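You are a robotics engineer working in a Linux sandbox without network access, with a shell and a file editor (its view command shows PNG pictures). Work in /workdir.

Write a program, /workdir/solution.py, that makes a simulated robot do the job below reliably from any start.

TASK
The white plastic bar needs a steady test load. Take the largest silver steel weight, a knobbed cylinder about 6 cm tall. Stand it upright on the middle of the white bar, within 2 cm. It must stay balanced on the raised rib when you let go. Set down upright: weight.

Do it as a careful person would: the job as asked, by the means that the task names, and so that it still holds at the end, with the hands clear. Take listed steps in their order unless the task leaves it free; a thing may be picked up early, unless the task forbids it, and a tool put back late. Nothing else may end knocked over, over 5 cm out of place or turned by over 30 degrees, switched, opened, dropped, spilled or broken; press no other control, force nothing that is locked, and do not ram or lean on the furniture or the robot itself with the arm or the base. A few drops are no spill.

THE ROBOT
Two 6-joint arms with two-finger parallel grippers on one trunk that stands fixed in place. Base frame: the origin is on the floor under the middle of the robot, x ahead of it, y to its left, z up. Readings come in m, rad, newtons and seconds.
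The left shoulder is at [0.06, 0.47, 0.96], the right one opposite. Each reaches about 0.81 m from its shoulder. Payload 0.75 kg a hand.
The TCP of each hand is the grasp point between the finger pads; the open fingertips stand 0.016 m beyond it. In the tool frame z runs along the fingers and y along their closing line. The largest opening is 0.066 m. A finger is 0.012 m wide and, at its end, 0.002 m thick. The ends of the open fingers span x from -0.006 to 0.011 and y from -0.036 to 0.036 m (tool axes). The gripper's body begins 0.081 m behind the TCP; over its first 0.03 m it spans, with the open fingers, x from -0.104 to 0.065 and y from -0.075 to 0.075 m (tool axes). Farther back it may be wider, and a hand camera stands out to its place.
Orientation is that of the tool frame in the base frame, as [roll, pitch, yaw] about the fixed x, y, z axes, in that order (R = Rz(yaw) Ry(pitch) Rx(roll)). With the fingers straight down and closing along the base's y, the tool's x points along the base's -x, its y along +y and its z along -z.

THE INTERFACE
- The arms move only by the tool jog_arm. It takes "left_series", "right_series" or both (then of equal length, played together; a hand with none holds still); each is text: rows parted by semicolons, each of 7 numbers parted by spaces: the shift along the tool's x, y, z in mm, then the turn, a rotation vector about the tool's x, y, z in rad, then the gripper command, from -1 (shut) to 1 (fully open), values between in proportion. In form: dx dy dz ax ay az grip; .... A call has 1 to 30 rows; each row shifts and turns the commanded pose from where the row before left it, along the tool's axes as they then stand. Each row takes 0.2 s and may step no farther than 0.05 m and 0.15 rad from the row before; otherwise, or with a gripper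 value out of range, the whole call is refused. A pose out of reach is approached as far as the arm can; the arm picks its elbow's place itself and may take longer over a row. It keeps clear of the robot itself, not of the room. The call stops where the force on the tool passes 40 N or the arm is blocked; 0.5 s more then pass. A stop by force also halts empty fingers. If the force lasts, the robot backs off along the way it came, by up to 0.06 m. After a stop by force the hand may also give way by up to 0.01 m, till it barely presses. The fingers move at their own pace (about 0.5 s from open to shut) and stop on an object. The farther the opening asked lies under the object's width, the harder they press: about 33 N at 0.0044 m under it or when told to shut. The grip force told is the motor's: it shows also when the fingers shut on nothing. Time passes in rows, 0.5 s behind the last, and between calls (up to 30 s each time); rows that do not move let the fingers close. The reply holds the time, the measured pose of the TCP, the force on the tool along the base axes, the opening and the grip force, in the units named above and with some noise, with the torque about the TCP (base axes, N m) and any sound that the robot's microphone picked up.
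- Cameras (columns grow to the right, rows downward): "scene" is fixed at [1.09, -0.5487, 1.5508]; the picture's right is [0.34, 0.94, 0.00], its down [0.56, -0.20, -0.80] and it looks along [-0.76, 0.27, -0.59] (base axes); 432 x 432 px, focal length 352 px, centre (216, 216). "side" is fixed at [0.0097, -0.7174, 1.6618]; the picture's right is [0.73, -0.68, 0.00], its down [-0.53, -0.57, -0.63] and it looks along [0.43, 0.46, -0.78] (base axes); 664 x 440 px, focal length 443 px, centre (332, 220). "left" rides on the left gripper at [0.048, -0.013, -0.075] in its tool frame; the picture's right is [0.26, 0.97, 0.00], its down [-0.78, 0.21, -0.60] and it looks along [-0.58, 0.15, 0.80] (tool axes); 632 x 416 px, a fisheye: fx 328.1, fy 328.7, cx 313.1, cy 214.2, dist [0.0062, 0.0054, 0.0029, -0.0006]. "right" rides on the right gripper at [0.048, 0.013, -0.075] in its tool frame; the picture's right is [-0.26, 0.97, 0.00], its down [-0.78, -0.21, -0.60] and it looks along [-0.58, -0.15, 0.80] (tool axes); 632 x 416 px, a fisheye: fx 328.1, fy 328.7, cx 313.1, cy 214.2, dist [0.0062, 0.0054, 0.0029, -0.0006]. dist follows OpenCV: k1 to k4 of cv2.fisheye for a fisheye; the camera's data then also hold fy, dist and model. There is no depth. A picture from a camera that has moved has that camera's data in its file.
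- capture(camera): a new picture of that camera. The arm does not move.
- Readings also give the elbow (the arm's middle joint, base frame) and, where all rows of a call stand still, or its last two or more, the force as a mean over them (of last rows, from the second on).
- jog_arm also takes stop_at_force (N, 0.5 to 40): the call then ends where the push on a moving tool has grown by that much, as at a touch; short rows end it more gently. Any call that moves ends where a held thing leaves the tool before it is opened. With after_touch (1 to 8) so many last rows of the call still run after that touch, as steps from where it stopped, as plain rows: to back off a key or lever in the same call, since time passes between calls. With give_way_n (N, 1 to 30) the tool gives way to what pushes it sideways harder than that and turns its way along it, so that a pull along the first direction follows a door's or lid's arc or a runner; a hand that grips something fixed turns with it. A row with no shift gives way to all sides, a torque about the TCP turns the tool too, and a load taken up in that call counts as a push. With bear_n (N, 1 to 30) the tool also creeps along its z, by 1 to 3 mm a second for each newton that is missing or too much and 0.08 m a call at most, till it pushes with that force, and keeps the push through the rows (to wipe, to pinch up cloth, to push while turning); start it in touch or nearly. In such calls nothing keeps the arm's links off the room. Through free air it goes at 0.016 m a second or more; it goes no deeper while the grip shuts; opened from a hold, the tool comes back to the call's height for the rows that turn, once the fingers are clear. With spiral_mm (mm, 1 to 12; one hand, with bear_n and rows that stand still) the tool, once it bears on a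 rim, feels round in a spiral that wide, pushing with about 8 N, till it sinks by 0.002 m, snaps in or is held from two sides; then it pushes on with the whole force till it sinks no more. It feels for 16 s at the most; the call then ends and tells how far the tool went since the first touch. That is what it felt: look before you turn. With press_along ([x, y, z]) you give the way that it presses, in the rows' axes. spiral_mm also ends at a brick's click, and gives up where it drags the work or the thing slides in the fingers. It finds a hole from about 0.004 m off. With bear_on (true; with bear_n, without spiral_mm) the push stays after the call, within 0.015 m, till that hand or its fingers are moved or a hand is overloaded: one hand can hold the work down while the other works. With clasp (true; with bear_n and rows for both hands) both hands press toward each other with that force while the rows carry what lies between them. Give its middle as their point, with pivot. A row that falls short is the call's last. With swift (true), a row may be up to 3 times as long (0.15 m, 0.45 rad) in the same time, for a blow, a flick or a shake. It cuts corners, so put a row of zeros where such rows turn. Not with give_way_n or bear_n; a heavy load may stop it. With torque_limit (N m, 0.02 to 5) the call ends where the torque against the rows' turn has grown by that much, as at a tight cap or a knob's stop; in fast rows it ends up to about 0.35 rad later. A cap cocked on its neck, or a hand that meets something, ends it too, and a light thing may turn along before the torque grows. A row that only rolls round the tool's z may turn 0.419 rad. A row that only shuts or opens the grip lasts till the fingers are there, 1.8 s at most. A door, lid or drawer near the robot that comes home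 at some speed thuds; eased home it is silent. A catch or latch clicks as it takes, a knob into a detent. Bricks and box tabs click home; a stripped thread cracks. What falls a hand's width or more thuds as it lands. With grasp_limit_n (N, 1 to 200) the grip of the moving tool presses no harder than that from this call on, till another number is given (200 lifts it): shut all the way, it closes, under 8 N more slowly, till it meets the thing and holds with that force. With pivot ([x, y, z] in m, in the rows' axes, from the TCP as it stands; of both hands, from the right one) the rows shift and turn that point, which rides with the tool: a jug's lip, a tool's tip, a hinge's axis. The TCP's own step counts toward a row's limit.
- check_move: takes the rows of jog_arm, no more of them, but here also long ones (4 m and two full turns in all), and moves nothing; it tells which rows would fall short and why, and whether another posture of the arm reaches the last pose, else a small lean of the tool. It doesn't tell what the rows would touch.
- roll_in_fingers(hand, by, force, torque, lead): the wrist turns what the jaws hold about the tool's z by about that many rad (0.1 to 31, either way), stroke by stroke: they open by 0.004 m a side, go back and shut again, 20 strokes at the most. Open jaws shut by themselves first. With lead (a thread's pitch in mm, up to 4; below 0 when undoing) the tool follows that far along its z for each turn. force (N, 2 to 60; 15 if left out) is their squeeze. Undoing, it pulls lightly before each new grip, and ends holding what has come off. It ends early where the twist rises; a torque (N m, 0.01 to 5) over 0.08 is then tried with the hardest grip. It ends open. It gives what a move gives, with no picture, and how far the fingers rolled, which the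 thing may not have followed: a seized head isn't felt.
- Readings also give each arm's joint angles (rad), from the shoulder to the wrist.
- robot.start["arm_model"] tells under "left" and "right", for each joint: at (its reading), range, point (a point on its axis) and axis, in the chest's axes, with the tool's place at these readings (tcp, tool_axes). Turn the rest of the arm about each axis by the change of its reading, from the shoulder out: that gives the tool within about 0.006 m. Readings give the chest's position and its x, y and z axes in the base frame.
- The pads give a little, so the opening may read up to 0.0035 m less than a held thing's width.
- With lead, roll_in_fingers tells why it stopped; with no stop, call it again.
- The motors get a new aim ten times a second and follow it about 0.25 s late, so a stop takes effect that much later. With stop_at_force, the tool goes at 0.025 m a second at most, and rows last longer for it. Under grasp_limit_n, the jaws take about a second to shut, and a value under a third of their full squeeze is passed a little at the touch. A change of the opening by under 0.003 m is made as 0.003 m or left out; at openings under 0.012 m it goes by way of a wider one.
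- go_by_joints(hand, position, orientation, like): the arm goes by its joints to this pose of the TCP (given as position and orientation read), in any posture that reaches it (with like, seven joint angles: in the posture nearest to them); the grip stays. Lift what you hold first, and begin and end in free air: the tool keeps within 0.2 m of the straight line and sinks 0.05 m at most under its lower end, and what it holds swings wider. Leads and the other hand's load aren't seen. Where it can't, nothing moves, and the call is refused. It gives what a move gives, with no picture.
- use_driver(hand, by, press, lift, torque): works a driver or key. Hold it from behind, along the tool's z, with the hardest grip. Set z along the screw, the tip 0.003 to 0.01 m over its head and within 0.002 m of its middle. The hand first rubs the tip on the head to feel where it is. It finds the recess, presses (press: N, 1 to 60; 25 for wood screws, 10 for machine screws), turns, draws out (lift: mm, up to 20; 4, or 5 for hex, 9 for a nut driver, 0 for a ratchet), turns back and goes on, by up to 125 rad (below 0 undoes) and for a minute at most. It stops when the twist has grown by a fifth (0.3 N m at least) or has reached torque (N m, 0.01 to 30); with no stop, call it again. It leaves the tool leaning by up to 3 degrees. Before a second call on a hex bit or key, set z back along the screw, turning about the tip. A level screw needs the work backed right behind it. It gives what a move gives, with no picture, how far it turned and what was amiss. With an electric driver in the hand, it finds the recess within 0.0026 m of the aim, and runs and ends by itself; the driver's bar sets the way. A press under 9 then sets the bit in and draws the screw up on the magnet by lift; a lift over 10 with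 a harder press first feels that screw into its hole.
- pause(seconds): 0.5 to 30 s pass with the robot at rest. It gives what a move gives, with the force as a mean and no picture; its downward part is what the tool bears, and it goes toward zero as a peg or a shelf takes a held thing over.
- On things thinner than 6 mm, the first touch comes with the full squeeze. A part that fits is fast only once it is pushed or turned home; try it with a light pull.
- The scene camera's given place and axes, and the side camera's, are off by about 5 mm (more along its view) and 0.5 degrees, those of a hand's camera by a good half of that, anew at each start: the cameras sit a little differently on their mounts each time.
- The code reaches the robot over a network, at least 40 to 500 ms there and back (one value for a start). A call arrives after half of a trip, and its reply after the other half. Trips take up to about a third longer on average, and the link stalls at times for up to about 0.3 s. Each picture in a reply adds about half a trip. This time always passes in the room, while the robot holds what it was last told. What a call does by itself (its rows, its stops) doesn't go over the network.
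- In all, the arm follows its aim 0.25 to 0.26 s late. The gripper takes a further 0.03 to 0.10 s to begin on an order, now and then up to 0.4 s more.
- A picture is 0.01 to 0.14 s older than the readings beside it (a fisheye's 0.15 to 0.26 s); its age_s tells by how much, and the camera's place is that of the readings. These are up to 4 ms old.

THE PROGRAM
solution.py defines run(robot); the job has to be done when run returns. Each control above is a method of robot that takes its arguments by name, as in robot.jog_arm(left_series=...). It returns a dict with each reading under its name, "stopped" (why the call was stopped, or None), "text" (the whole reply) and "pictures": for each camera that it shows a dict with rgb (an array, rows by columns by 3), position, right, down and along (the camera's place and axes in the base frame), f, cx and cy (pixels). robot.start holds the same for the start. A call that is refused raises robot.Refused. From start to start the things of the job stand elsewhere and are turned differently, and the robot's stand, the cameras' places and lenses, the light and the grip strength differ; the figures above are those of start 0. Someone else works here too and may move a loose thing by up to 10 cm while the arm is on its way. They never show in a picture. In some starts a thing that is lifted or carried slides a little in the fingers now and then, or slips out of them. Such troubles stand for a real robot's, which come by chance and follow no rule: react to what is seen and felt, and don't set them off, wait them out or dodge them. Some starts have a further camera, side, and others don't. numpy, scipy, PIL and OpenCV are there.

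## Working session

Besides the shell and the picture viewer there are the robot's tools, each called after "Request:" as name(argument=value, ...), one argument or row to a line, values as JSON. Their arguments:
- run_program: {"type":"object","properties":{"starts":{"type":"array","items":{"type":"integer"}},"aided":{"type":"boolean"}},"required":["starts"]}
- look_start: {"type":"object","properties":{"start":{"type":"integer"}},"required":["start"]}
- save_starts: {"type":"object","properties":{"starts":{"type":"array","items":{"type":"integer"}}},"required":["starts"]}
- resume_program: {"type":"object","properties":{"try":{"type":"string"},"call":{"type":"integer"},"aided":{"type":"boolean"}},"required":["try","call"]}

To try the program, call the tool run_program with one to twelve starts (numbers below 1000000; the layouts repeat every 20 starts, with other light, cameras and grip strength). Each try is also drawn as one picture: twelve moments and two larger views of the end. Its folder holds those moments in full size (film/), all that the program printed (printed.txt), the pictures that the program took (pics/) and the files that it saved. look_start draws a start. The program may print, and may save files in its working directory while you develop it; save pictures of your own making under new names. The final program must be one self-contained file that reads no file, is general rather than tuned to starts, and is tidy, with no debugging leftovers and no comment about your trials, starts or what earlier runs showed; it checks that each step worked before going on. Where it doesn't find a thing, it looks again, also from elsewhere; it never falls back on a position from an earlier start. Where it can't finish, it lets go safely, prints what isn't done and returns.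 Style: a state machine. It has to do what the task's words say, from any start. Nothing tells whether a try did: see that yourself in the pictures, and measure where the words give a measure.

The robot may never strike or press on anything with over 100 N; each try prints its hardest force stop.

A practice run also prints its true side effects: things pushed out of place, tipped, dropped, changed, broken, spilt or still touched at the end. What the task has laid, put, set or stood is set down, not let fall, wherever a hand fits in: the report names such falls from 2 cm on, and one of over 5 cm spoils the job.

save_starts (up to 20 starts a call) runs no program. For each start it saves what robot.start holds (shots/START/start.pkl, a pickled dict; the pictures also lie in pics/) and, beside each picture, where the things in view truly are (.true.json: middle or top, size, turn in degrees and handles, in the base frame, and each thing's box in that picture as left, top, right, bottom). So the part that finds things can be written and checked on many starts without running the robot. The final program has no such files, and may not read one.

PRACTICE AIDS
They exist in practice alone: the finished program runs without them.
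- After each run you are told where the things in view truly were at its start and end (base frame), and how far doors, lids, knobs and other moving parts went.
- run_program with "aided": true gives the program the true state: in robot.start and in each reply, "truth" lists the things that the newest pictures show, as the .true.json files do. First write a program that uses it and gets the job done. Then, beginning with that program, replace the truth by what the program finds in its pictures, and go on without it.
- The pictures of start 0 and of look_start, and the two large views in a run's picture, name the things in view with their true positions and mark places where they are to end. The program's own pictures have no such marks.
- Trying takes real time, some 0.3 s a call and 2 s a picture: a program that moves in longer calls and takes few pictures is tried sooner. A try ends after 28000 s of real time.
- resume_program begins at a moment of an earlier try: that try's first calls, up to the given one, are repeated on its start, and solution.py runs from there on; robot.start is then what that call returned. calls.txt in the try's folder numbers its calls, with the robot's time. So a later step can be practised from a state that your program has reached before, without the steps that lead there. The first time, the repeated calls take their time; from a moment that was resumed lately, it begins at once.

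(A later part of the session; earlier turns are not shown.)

Request:
run_program(
  starts=[11,31,8,14,9],
  aided=true,
)

```text
start 11: the program ran to its end; ended at 661 s after 356 calls; force stops 0; side effects: none; picture: runs/034_start11/film.png
truly, at the start (base frame, m): 500 g test weight middle [0.53, -0.07, 0.831], turned -90.0 degrees; white bar middle [0.55, 0.13, 0.818], turned -90.0 degrees; 200 g test weight middle [0.64, -0.565, 0.831], turned -90.0 degrees; 100 g test weight middle [0.64, -0.525, 0.826], turned -90.0 degrees; plus jog button middle [0.642, 0.323, 0.856], slid to -0.0 (shut 0.0, open 0.004); weight block middle [0.64, -0.519, 0.808], turned -90.0 degrees; 50 g test weight middle [0.64, -0.491, 0.822], turned -90.0 degrees
truly, at the end (base frame, m): 500 g test weight middle [0.552, 0.136, 0.868], turned 175.0 degrees; white bar middle [0.552, 0.134, 0.818], turned -90.0 degrees; plus jog button middle [0.642, 0.323, 0.856], slid to -0.0 (shut 0.0, open 0.004); 50 g test weight middle [0.64, -0.491, 0.822], turned -90.0 degrees; 100 g test weight middle [0.64, -0.525, 0.826], turned -90.0 degrees; 20 g test weight middle [0.64, -0.463, 0.819], turned -90.0 degrees; 200 g test weight middle [0.64, -0.565, 0.831], turned -90.0 degrees; unit dial middle [0.663, -0.353, 0.857], turned to -40.0 degrees (shut -40.0, open 40.0); weight block middle [0.64, -0.519, 0.808], turned -90.0 degrees; log button middle [0.637, -0.285, 0.852], slid to -0.0 (shut 0.0, open 0.004); stop knob middle [0.693, 0.299, 0.879], slid to 0.0 (shut 0.0, open 0.008); clear button middle [0.675, -0.307, 0.852], slid to -0.0 (shut 0.0, open 0.004); angle dial middle [0.731, 0.357, 0.861], turned to 120.0 degrees (shut -120.0, open 120.0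)
truly, parts that move: plus jog button slides from 0 (shut) to 4 (open) mm: -0 at the start, -0 to -0 on the way, -0 at the end; go button slides from 0 (shut) to 4 (open) mm: -0 at the start, -0 to -0 on the way, -0 at the end; home button slides from 0 (shut) to 4 (open) mm: -0 at the start, -0 to -0 on the way, -0 at the end; sweep button slides from 0 (shut) to 4 (open) mm: -0 at the start, -0 to -0 on the way, -0 at the end; minus jog button slides from 0 (shut) to 4 (open) mm: -0 at the start, -0 to -0 on the way, -0 at the end; drive switch turns from 0 (shut) to 60 (open) degrees: 60 at the start, 60 to 60 on the way, 60 at the end; speed dial turns from -40 (shut) to 40 (open) degrees: 40 at the start, 40 to 40 on the way, 40 at the end; stop knob slides from 0 (shut) to 8 (open) mm: 0 at the start, 0 to 0 on the way, 0 at the end
drop at 0.02
Hindered while trying to carry the weight: dropped on purpose
The weight stands on the middle of the rib.
survey plan(r50/-12 relay) approach grasp carry set_aside plan(l50/-12) approach grasp carry recover survey plan(l lean50) approach grasp turn_up set_aside recover survey plan(l lean50) approach recover survey plan(l lean50) approach recover survey plan(l lean50) approach recover survey plan(l lean50) approach grasp recover survey plan fetch_bar(left lean 30 along 0.03) recover survey plan(l45/-12) approach recover survey plan(l lean50) approach grasp recover survey plan(l45/-12) approach grasp carry align lower release check

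start 31: the program ran to its end; ended at 455 s after 244 calls; force stops 0; side effects: none; picture: runs/034_start31/film.png
truly, at the start (base frame, m): 500 g test weight middle [0.53, -0.07, 0.831], turned -90.0 degrees; white bar middle [0.55, 0.13, 0.818], turned -90.0 degrees; meter switch middle [0.663, -0.217, 0.857], turned to 60.0 degrees (shut 0.0, open 60.0); log button middle [0.637, -0.285, 0.852], slid to -0.0 (shut 0.0, open 0.004); plus jog button middle [0.642, 0.323, 0.856], slid to -0.0 (shut 0.0, open 0.004); minus jog button middle [0.642, 0.363, 0.856], slid to -0.0 (shut 0.0, open 0.004); tare button middle [0.675, -0.263, 0.852], slid to -0.0 (shut 0.0, open 0.004); stop knob middle [0.693, 0.299, 0.879], slid to 0.0 (shut 0.0, open 0.008); clear button middle [0.675, -0.307, 0.852], slid to -0.0 (shut 0.0, open 0.004); sweep button middle [0.642, 0.407, 0.856], slid to -0.0 (shut 0.0, open 0.004); unit dial middle [0.663, -0.353, 0.857], turned to -40.0 degrees (shut -40.0, open 40.0)
truly, at the end (base frame, m): 500 g test weight middle [0.554, 0.146, 0.868], turned 71.0 degrees; white bar middle [0.554, 0.146, 0.818], turned -90.0 degrees; go button middle [0.642, 0.487, 0.856], slid to -0.0 (shut 0.0, open 0.004); home button middle [0.642, 0.447, 0.856], slid to -0.0 (shut 0.0, open 0.004); sweep button middle [0.642, 0.407, 0.856], slid to -0.0 (shut 0.0, open 0.004); minus jog button middle [0.642, 0.363, 0.856], slid to -0.0 (shut 0.0, open 0.004); plus jog button middle [0.642, 0.323, 0.856], slid to -0.0 (shut 0.0, open 0.004); 100 g test weight middle [0.64, -0.525, 0.826], turned -90.0 degrees; 50 g test weight middle [0.64, -0.491, 0.822], turned -90.0 degrees; 20 g test weight middle [0.64, -0.463, 0.819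], turned -90.0 degrees; drive switch middle [0.689, 0.483, 0.861], turned to 60.0 degrees (shut 0.0, open 60.0); 200 g test weight middle [0.64, -0.565, 0.831], turned -90.0 degrees; speed dial middle [0.689, 0.423, 0.861], turned to 40.0 degrees (shut -40.0, open 40.0); weight block middle [0.64, -0.519, 0.808], turned -90.0 degrees; unit dial middle [0.663, -0.353, 0.857], turned to -40.0 degrees (shut -40.0, open 40.0); stop knob middle [0.693, 0.299, 0.879], slid to 0.0 (shut 0.0, open 0.008)
truly, parts that move: meter switch turns from 0 (shut) to 60 (open) degrees: 60 at the start, 60 to 60 on the way, 60 at the end; log button slides from 0 (shut) to 4 (open) mm: -0 at the start, -0 to -0 on the way, -0 at the end; plus jog button slides from 0 (shut) to 4 (open) mm: -0 at the start, -0 to -0 on the way, -0 at the end; minus jog button slides from 0 (shut) to 4 (open) mm: -0 at the start, -0 to -0 on the way, -0 at the end; tare button slides from 0 (shut) to 4 (open) mm: -0 at the start, -0 to -0 on the way, -0 at the end; stop knob slides from 0 (shut) to 8 (open) mm: 0 at the start, 0 to 0 on the way, 0 at the end; clear button slides from 0 (shut) to 4 (open) mm: -0 at the start, -0 to -0 on the way, -0 at the end; sweep button slides from 0 (shut) to 4 (open) mm: -0 at the start, -0 to -0 on the way, -0 at the end
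drop at 0.01
Hindered while trying to carry the weight: dropped on purpose
Hindered while trying to turn the fallen weight: stopped in row 7 (left hand): the held thing left the tool; the commanded pose is now the measured one
The weight stands on the middle of the rib.
The bar was last seen away from where it first lay.
survey plan(r50/-12 relay) approach grasp carry set_aside plan(l50/-12) approach grasp carry recover survey plan(l lean50) approach grasp turn_up recover survey plan(l lean50) approach grasp turn_up set_aside recover survey plan fetch_bar(left lean 30 along 0.03) recover survey plan(l45/-12) approach grasp carry align lower release check

start 8: the program ran to its end; ended at 477 s after 260 calls; force stops 0; side effects: none; picture: runs/034_start8/film.png
truly, at the start (base frame, m): 500 g test weight middle [0.48, -0.07, 0.831], turned -90.0 degrees; white bar middle [0.5, 0.13, 0.818], turned -90.0 degrees; plus jog button middle [0.592, 0.323, 0.856], slid to -0.0 (shut 0.0, open 0.004); minus jog button middle [0.592, 0.363, 0.856], slid to -0.0 (shut 0.0, open 0.004); stop knob middle [0.643, 0.299, 0.879], slid to 0.0 (shut 0.0, open 0.008); meter switch middle [0.613, -0.217, 0.857], turned to 60.0 degrees (shut 0.0, open 60.0); log button middle [0.587, -0.285, 0.852], slid to -0.0 (shut 0.0, open 0.004); sweep button middle [0.592, 0.407, 0.856], slid to -0.0 (shut 0.0, open 0.004); tare button middle [0.625, -0.263, 0.852], slid to -0.0 (shut 0.0, open 0.004)
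truly, at the end (base frame, m): 500 g test weight middle [0.516, 0.138, 0.868], turned 0.0 degrees; white bar middle [0.516, 0.136, 0.818], turned -92.0 degrees; sweep button middle [0.592, 0.407, 0.856], slid to -0.0 (shut 0.0, open 0.004); minus jog button middle [0.592, 0.363, 0.856], slid to -0.0 (shut 0.0, open 0.004); plus jog button middle [0.592, 0.323, 0.856], slid to -0.0 (shut 0.0, open 0.004); speed dial middle [0.639, 0.423, 0.861], turned to 40.0 degrees (shut -40.0, open 40.0); 50 g test weight middle [0.59, -0.491, 0.822], turned -90.0 degrees; 100 g test weight middle [0.59, -0.525, 0.826], turned -90.0 degrees; 20 g test weight middle [0.59, -0.463, 0.819], turned -90.0 degrees; 200 g test weight middle [0.59, -0.565, 0.831], turned -90.0 degrees; unit dial middle [0.613, -0.353, 0.857], turned to -40.0 degrees (shut -40.0, open 40.0); weight block middle [0.59, -0.519, 0.808], turned -90.0 degrees; log button middle [0.587, -0.285, 0.852], slid to -0.0 (shut 0.0, open 0.004); stop knob middle [0.643, 0.299, 0.879], slid to 0.0 (shut 0.0, open 0.008); clear button middle [0.625, -0.307, 0.852], slid to -0.0 (shut 0.0, open 0.004); angle dial middle [0.681, 0.357, 0.861], turned to 120.0 degrees (shut -120.0, open 120.0)
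truly, parts that move: plus jog button slides from 0 (shut) to 4 (open) mm: -0 at the start, -0 to -0 on the way, -0 at the end; minus jog button slides from 0 (shut) to 4 (open) mm: -0 at the start, -0 to -0 on the way, -0 at the end; stop knob slides from 0 (shut) to 8 (open) mm: 0 at the start, 0 to 0 on the way, 0 at the end; meter switch turns from 0 (shut) to 60 (open) degrees: 60 at the start, 60 to 60 on the way, 60 at the end; log button slides from 0 (shut) to 4 (open) mm: -0 at the start, -0 to -0 on the way, -0 at the end; sweep button slides from 0 (shut) to 4 (open) mm: -0 at the start, -0 to -0 on the way, -0 at the end; tare button slides from 0 (shut) to 4 (open) mm: -0 at the start, -0 to -0 on the way, -0 at the end; speed dial turns from -40 (shut) to 40 (open) degrees: 40 at the start, 40 to 40 on the way, 40 at the end
drop at 0.05
Hindered while trying to carry the weight: dropped on purpose
The weight stands on the middle of the rib.
survey plan(r50/-12 relay) approach recover survey plan(r50/-12 relay) approach grasp carry set_aside plan(l50/-12) approach grasp carry recover survey plan(l lean40) approach grasp turn_up set_aside plan fetch_bar(left lean 30 along 0.00) recover survey plan(l40/-12) approach grasp carry recover put_back set_aside plan(l40/-12) approach grasp carry align lower release check

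start 14: the program ran to its end; ended at 659 s after 400 calls; force stops 5, the hardest at 40 N; side effects: none; picture: runs/034_start14/film.png
truly, at the start (base frame, m): 500 g test weight middle [0.53, -0.22, 0.831], turned -90.0 degrees; white bar middle [0.55, -0.02, 0.818], turned -90.0 degrees; plus jog button middle [0.642, 0.173, 0.856], slid to -0.0 (shut 0.0, open 0.004)
truly, at the end (base frame, m): 500 g test weight middle [0.567, 0.005, 0.868], turned 26.0 degrees; white bar middle [0.569, 0.007, 0.818], turned -77.0 degrees; log button middle [0.637, -0.435, 0.852], slid to -0.0 (shut 0.0, open 0.004); unit dial middle [0.663, -0.503, 0.857], turned to -40.0 degrees (shut -40.0, open 40.0); go button middle [0.642, 0.337, 0.856], slid to -0.0 (shut 0.0, open 0.004); thin bar middle [0.65, 0.485, 0.818], turned -87.0 degrees; clear button middle [0.675, -0.457, 0.852], slid to -0.0 (shut 0.0, open 0.004); meter switch middle [0.663, -0.367, 0.857], turned to 60.0 degrees (shut 0.0, open 60.0); tare button middle [0.675, -0.413, 0.852], slid to -0.0 (shut 0.0, open 0.004); home button middle [0.642, 0.297, 0.856], slid to -0.0 (shut 0.0, open 0.004); 20 g test weight middle [0.64, -0.613, 0.819], turned -90.0 degrees; drive switch middle [0.689, 0.333, 0.861], turned to 60.0 degrees (shut 0.0, open 60.0); sweep button middle [0.642, 0.257, 0.856], slid to -0.0 (shut 0.0, open 0.004); 50 g test weight middle [0.64, -0.641, 0.822], turned -90.0 degrees; round bar middle [0.655, 0.645, 0.818], turned -96.0 degrees; 100 g test weight middle [0.64, -0.675, 0.826], turned -90.0 degrees
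truly, parts that move: plus jog button slides from 0 (shut) to 4 (open) mm: -0 at the start, -0 to -0 on the way, -0 at the end; go button slides from 0 (shut) to 4 (open) mm: -0 at the start, -0 to -0 on the way, -0 at the end; home button slides from 0 (shut) to 4 (open) mm: -0 at the start, -0 to -0 on the way, -0 at the end; drive switch turns from 0 (shut) to 60 (open) degrees: 60 at the start, 60 to 60 on the way, 60 at the end; sweep button slides from 0 (shut) to 4 (open) mm: -0 at the start, -0 to -0 on the way, -0 at the end; speed dial turns from -40 (shut) to 40 (open) degrees: 40 at the start, 40 to 40 on the way, 40 at the end; minus jog button slides from 0 (shut) to 4 (open) mm: -0 at the start, -0 to -0 on the way, -0 at the end; meter switch turns from 0 (shut) to 60 (open) degrees: 60 at the start, 60 to 60 on the way, 60 at the end
drop at 0.05
Hindered while trying to carry the weight: dropped on purpose
Hindered while trying to bring the fingers round the weight: a pose is out of reach
Hindered while trying to bring the fingers round the weight: a pose is out of reach
Hindered while trying to bring the weight over the bar: stopped in row 8 (right hand): the force on the tool passed its limit at 40 N (the readings are from after the stop); the commanded pose is now the measured one
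Hindered while trying to get the hand clear: stopped in row 6 (right hand): the force on the tool passed its limit at 40 N (the readings are from after the stop); the commanded pose is now the measured one
Hindered while trying to get the hand clear: stopped in row 5 (right hand): the force on the tool passed its limit at 40 N (the readings are from after the stop); the commanded pose is now the measured one
Hindered while trying to take the weight away from the bar: stopped in row 6 (right hand): the force on the tool passed its limit at 40 N (the readings are from after the stop); the commanded pose is now the measured one
Hindered while trying to take the weight away from the bar: stopped in row 7 (right hand): the force on the tool passed its limit at 40 N (the readings are from after the stop); the commanded pose is now the measured one
The weight stands on the middle of the rib.
The bar was last seen away from where it first lay.
survey plan(r50/12) approach grasp carry recover survey plan(r lean40) approach recover survey plan(r lean40) approach recover survey plan(r lean30) approach grasp turn_up set_aside plan(r lean40) approach grasp turn_up set_aside plan(r40/-12 relay) approach recover survey plan(r40/-12 relay) approach grasp carry set_aside plan(r50/-12) approach grasp carry align recover carry align recover recover recover put_back recover put_back recover set_aside plan fetch_bar plan fetch_bar plan fetch_bar plan fetch_bar plan(r50/-20) approach grasp carry align lower release check

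start 9: the program ran to its end; ended at 583 s after 299 calls; force stops 0; side effects: none; picture: runs/034_start9/film.png
truly, at the start (base frame, m): 500 g test weight middle [0.43, -0.12, 0.831], turned -90.0 degrees; white bar middle [0.45, 0.08, 0.818], turned -90.0 degrees; plus jog button middle [0.542, 0.273, 0.856], slid to -0.0 (shut 0.0, open 0.004); minus jog button middle [0.542, 0.313, 0.856], slid to -0.0 (shut 0.0, open 0.004); stop knob middle [0.593, 0.249, 0.879], slid to 0.0 (shut 0.0, open 0.008); meter switch middle [0.563, -0.267, 0.857], turned to 60.0 degrees (shut 0.0, open 60.0); sweep button middle [0.542, 0.357, 0.856], slid to -0.0 (shut 0.0, open 0.004); log button middle [0.537, -0.335, 0.852], slid to -0.0 (shut 0.0, open 0.004); tare button middle [0.575, -0.313, 0.852], slid to -0.0 (shut 0.0, open 0.004); angle dial middle [0.631, 0.307, 0.861], turned to 120.0 degrees (shut -120.0, open 120.0); speed dial middle [0.589, 0.373, 0.861], turned to 40.0 degrees (shut -40.0, open 40.0); rubber tip middle [0.695, -0.175, 0.937], turned -90.0 degrees; go button middle [0.542, 0.437, 0.856], slid to -0.0 (shut 0.0, open 0.004); touch probe middle [0.695, -0.175, 0.872], turned -90.0 degrees; turntable middle [0.704, 0.0, 0.909], turned to 90.0 degrees (shut 0.0, open 90.0); drive switch middle [0.589, 0.433, 0.861], turned to 60.0 degrees (shut 0.0, open 60.0)
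truly, at the end (base frame, m): 500 g test weight middle [0.474, 0.093, 0.868], turned 136.0 degrees; white bar middle [0.473, 0.088, 0.818], turned -83.0 degrees; go button middle [0.542, 0.437, 0.856], slid to -0.0 (shut 0.0, open 0.004); home button middle [0.542, 0.397, 0.856], slid to -0.0 (shut 0.0, open 0.004); sweep button middle [0.542, 0.357, 0.856], slid to -0.0 (shut 0.0, open 0.004); unit dial middle [0.563, -0.403, 0.857], turned to -40.0 degrees (shut -40.0, open 40.0); drive switch middle [0.589, 0.433, 0.861], turned to 60.0 degrees (shut 0.0, open 60.0); log button middle [0.537, -0.335, 0.852], slid to -0.0 (shut 0.0, open 0.004); minus jog button middle [0.542, 0.313, 0.856], slid to -0.0 (shut 0.0, open 0.004); speed dial middle [0.589, 0.373, 0.861], turned to 40.0 degrees (shut -40.0, open 40.0); 20 g test weight middle [0.54, -0.513, 0.819], turned -90.0 degrees; 50 g test weight middle [0.54, -0.541, 0.822], turned -90.0 degrees; 100 g test weight middle [0.54, -0.575, 0.826], turned -90.0 degrees; clear button middle [0.575, -0.357, 0.852], slid to -0.0 (shut 0.0, open 0.004); thin bar middle [0.55, 0.585, 0.818], turned -87.0 degrees; plus jog button middle [0.542, 0.273, 0.856], slid to -0.0 (shut 0.0, open 0.004)
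truly, parts that move: plus jog button slides from 0 (shut) to 4 (open) mm: -0 at the start, -0 to -0 on the way, -0 at the end; minus jog button slides from 0 (shut) to 4 (open) mm: -0 at the start, -0 to -0 on the way, -0 at the end; stop knob slides from 0 (shut) to 8 (open) mm: 0 at the start, 0 to 0 on the way, 0 at the end; meter switch turns from 0 (shut) to 60 (open) degrees: 60 at the start, 60 to 60 on the way, 60 at the end; sweep button slides from 0 (shut) to 4 (open) mm: -0 at the start, -0 to -0 on the way, -0 at the end; log button slides from 0 (shut) to 4 (open) mm: -0 at the start, -0 to -0 on the way, -0 at the end; tare button slides from 0 (shut) to 4 (open) mm: -0 at the start, -0 to -0 on the way, -0 at the end; angle dial turns from -120 (shut) to 120 (open) degrees: 120 at the start, 120 to 120 on the way, 120 at the end
drop at 0.05
Hindered while trying to carry the weight: dropped on purpose
Hindered while trying to turn the fallen weight: stopped in row 9 (right hand): the held thing left the tool; the commanded pose is now the measured one
The weight stands on the middle of the rib.
survey plan(r35/0 relay) approach recover survey plan(r35/0 relay) approach grasp carry recover put_back set_aside plan(r35/0 relay) approach grasp carry set_aside plan(l50/-12) approach grasp carry recover survey plan(r lean50) approach grasp turn_up recover survey plan(r lean50) approach grasp turn_up set_aside plan(r40/12 relay) approach grasp carry set_aside plan(l50/12) approach grasp carry align lower release check
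```

```bash
cd /workdir && python3 lg.py 034_start11 | sed -n '/turn_up ->/,$p' | grep -v 'seek \(Bar\)' | grep 'STATE\|W\.\|seek \|!!' | grep -v 'recover\|survey' | cut -c1-150 | sed -n 1,36p
```

```text
118 STATE turn_up -> State.SET_ASIDE
128 l [0.426,0.404,0.891] miss[-4,-3,-3] lead[1,2,8] rot[-0,0,-0] F[-1,-2,-8] | p49c123 T[-209,206,-37]0° W.36~14 W.71~16 W.71~16 W.71~16 W.71~16
129 STATE set_aside -> State.RECOVER
143   seek Weight [(0.53,[0.425,0.332,0.8]),(0.39,[0.796,0.04,0.803])
144   seek Weight [(0.38,[0.629,-0.203,0.801]),(0.36,[0.726,-0.206,0.801])
145   seek Weight [(0.65,[0.395,0.305,0.806]),(0.3,[0.818,0.455,0.819])
146   seek Weight [(0.49,[0.731,-0.336,0.788]),(0.44,[0.696,-0.355,0.823])
147   seek FallenWeight [(0.32,[0.621,0.163,0.812,149]),(0.2,[0.632,0.312,0.811,135])
148   seek UpturnedWeight [(0.48,[0.427,0.328,0.863]),(0.26,[0.384,0.389,0.861]) B.56/.00~7 B.55/.00~9 B.56/.00~12 B.56/.00~16 B.54/.00~3 W.26~1 W.42~
149   seek FallenWeight [(0.28,[0.25,0.242,0.819,-106]),(0.27,[0.573,0.14,0.823,118])
150   seek UpturnedWeight [(0.28,[0.59,0.17,0.862]),(0.27,[0.263,0.251,0.861]) B.82/.00~4 B.82/.00~12 B.82/.00~5 B.83/.00~11 B.83/.00~12 W.32~3 W.26~2
151   seek FallenWeight [(0.27,[0.65,0.441,0.817,171]),(0.26,[0.686,0.439,0.812,-10])
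152   seek UpturnedWeight [(0.54,[0.409,0.301,0.827]),(0.54,[0.394,0.311,0.858]) B.02/.36~7 B.02/.70~12 B.02/.36~12 B.03/.36~10 B.03/.36~3
160 STATE plan -> State.APPROACH left lean 50 roll 0.0 flip -1 yaw 0 spot [0.44  0.47  0.801]
163 l [0.405,0.418,0.892] miss[4,-0,5] lead[-4,1,-7] rot[-0,-1,-0] F[-2,1,5] | p58c139 T[-209,206,-37]0° W.16~17 W.40~21 W.17~14 W.16~29 W.35~23
164 STATE approach -> State.RECOVER
179   seek Weight [(0.52,[0.425,0.333,0.8]),(0.38,[0.844,-0.076,0.799])
180   seek Weight [(0.44,[0.723,-0.206,0.799]),(0.4,[0.744,0.106,0.797])
181   seek Weight [(0.6,[0.39,0.303,0.804]),(0.37,[0.8,-0.009,0.817])
182   seek Weight [(0.48,[0.748,-0.334,0.775]),(0.47,[0.709,-0.341,0.801])
183   seek FallenWeight [(0.31,[0.656,0.106,0.827,-104]),(0.3,[0.635,0.096,0.829,135])
184   seek UpturnedWeight [(0.47,[0.431,0.326,0.863]),(0.3,[0.153,0.372,0.862]) B.03/.00~14 B.19/.00~20 B.03/.00~18 B.03/.00~18 B.05/.00~16
185   seek FallenWeight [(0.39,[0.211,0.148,0.819,-121]),(0.35,[0.216,0.157,0.815,60])
186   seek UpturnedWeight [(0.45,[0.224,0.158,0.862]),(0.35,[0.317,0.184,0.863]) B.00/.00~2 B.05/.00~27 B.00/.00~2 B.00/.00~7 B.00/.00~4
187   seek FallenWeight [(0.43,[0.569,0.105,0.845,-44]),(0.41,[0.558,0.115,0.844,137])
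188   seek UpturnedWeight [(0.6,[0.389,0.309,0.86]),(0.42,[0.567,0.106,0.864]) B.80/.73~5 B.80/.73~13 B.80/.73~7 B.80/.73~12 B.79/.73~11 W.34~6 W.37~1
196 STATE plan -> State.APPROACH left lean 50 roll 0.0 flip -1 yaw 60 spot [0.485 0.406 0.808]
199 l [0.287,0.268,0.906] miss[2,0,2] lead[-5,-0,-7] rot[0,-0,1] F[0,-2,7] | p67c157 T[-209,206,-37]0° W.29~31 W.26~37 W.36~30 W.26~32 W.29~12
200 STATE approach -> State.RECOVER
215   seek Weight [(0.55,[0.424,0.33,0.802]),(0.38,[0.796,0.04,0.803])
216   seek Weight [(0.39,[0.743,0.106,0.797]),(0.39,[0.725,-0.206,0.801])
217   seek Weight [(0.6,[0.39,0.303,0.803]),(0.39,[0.866,-0.046,0.782])
218   seek Weight [(0.5,[0.696,-0.345,0.815]),(0.35,[0.685,-0.485,0.778])
219   seek FallenWeight [(0.35,[0.631,0.099,0.822,-29]),(0.29,[0.652,0.111,0.82,-104])
220   seek UpturnedWeight [(0.49,[0.427,0.328,0.863]),(0.26,[0.381,0.398,0.862]) B.56/.00~7 B.55/.00~9 B.56/.00~12 B.56/.00~16 B.54/.00~3 W.27~3 W.42~
221   seek FallenWeight [(0.35,[0.211,0.133,0.82,-122]),(0.34,[0.217,0.143,0.814,60])
```

```bash
cd /workdir && for r in 033_start2 034_start31 034_start9; do echo == $r; python3 lg.py $r | grep -B8 -A3 'held thing left' | cut -c1-150; done
```

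```text
== 033_start2
224 l [0.355,0.339,0.88] miss[1,-1,-1] lead[-5,5,-11] rot[0,0,0] F[-1,-2,6] | p84c192 T[-158,283,-49]90° W.64~1
225 l [0.367,0.35,0.856] miss[1,-1,-1] lead[-6,5,-10] rot[0,0,-0] F[-1,-3,7] | p85c194 T[-158,283,-49]90° W.66~0
226 l [0.374,0.356,0.838] miss[1,-1,0] lead[-7,6,-11] rot[-0,-0,0] F[-0,-3,7] | p86c196 T[-158,283,-49]90° W.62~0
227 l [0.38,0.362,0.827] miss[0,-1,0] lead[-8,7,-11] rot[-0,-0,-0] F[0,-3,7] | p87c198 T[-158,283,-49]90° W.63~0
228 STATE approach -> State.GRASP
229 grip 0.0 -> 0.0374 33.0 | p88c200 T[-159,284,-49]90° W.63~2 h[-4,-2,5]
230 STATE grasp -> State.TURN_UP
231 l [0.377,0.363,0.893] miss[-3,0,3] lead[2,-1,7] rot[-1,-0,0] F[2,1,-16] | p89c202 T[-163,283,18]89° W.64~0 h[-4,-2,4]
232 !! stopped in row 12 (left hand): the held thing left the tool; the commanded pose is now the measured one
233 l [0.394,0.434,0.894] miss[18,-133,8] lead[0,0,0] rot[55,-15,-17] F[2,1,2]
234 STATE turn_up -> None
235 l [0.391,0.435,0.91] miss[-3,1,-8] lead[3,-1,8] rot[0,1,0] F[2,1,-10]
== 034_start31
103 l [0.45,0.146,0.885] miss[-2,2,12] lead[-0,-1,-9] rot[-1,-0,0] F[-9,10,2] | p40c91 T[-142,-23,-49]90° W.66~2
104 l [0.454,0.144,0.872] miss[1,-1,-1] lead[-2,-0,-8] rot[0,0,-0] F[-8,8,4] | p41c93 T[-142,-23,-49]90° W.65~0
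105 l [0.472,0.143,0.85] miss[0,-0,2] lead[-2,-0,-9] rot[-0,-0,-0] F[-8,8,5] | p42c95 T[-142,-23,-49]90° W.70~0
106 l [0.484,0.144,0.831] miss[-0,1,1] lead[-2,-2,-10] rot[0,0,0] F[-8,8,6] | p43c97 T[-142,-23,-49]90° W.72~1
107 l [0.496,0.142,0.818] miss[0,-1,-1] lead[-2,-1,-9] rot[-0,0,0] F[-10,8,5] | p44c99 T[-142,-23,-49]90° W.65~1
108 STATE approach -> State.GRASP
109 grip 0.0 -> 0.0372 26.8 | p45c101 T[-142,-22,-49]90° W.60~2 h[4,3,1]
110 STATE grasp -> State.TURN_UP
111 !! stopped in row 7 (left hand): the held thing left the tool; the commanded pose is now the measured one
112 l [0.498,0.14,0.877] miss[1,-1,-8] lead[0,0,0] rot[-1,-0,0] F[4,-3,1]
113 STATE turn_up -> None
114 l [0.494,0.144,0.885] miss[-3,4,-16] lead[3,-4,16] rot[1,1,-0] F[1,1,-9]
== 034_start9
162 r [0.346,0.028,0.9] miss[-2,-0,15] lead[2,1,-6] rot[1,-1,0] F[-7,-14,5] | p64c143 T[-72,-40,-49]90° W.72~2
163 r [0.35,0.026,0.885] miss[0,0,1] lead[2,1,-8] rot[1,0,-0] F[-5,-10,6] | p65c145 T[-72,-40,-49]90° W.73~1
164 r [0.363,0.039,0.856] miss[-1,0,-2] lead[2,1,-5] rot[-0,-0,0] F[-7,-13,7] | p66c147 T[-72,-40,-49]90° W.76~1
165 r [0.374,0.047,0.84] miss[1,-0,-0] lead[1,1,-5] rot[-0,0,0] F[-8,-13,7] | p67c149 T[-72,-40,-49]90° W.71~0
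166 r [0.38,0.054,0.829] miss[-0,0,1] lead[2,1,-5] rot[0,0,-0] F[-8,-12,7] | p68c151 T[-72,-40,-49]90° W.67~1
167 STATE approach -> State.GRASP
168 grip 0.0 -> 0.0374 32.6 | p69c153 T[-72,-39,-49]90° W.61~1 h[4,1,3]
169 STATE grasp -> State.TURN_UP
170 !! stopped in row 9 (right hand): the held thing left the tool; the commanded pose is now the measured one
171 r [0.382,0.056,0.9] miss[1,2,5] lead[0,0,0] rot[1,-0,-0] F[0,-0,1]
172 STATE turn_up -> None
173 r [0.381,0.053,0.904] miss[-2,-3,-20] lead[2,3,20] rot[-2,1,0] F[1,-2,-9]
```

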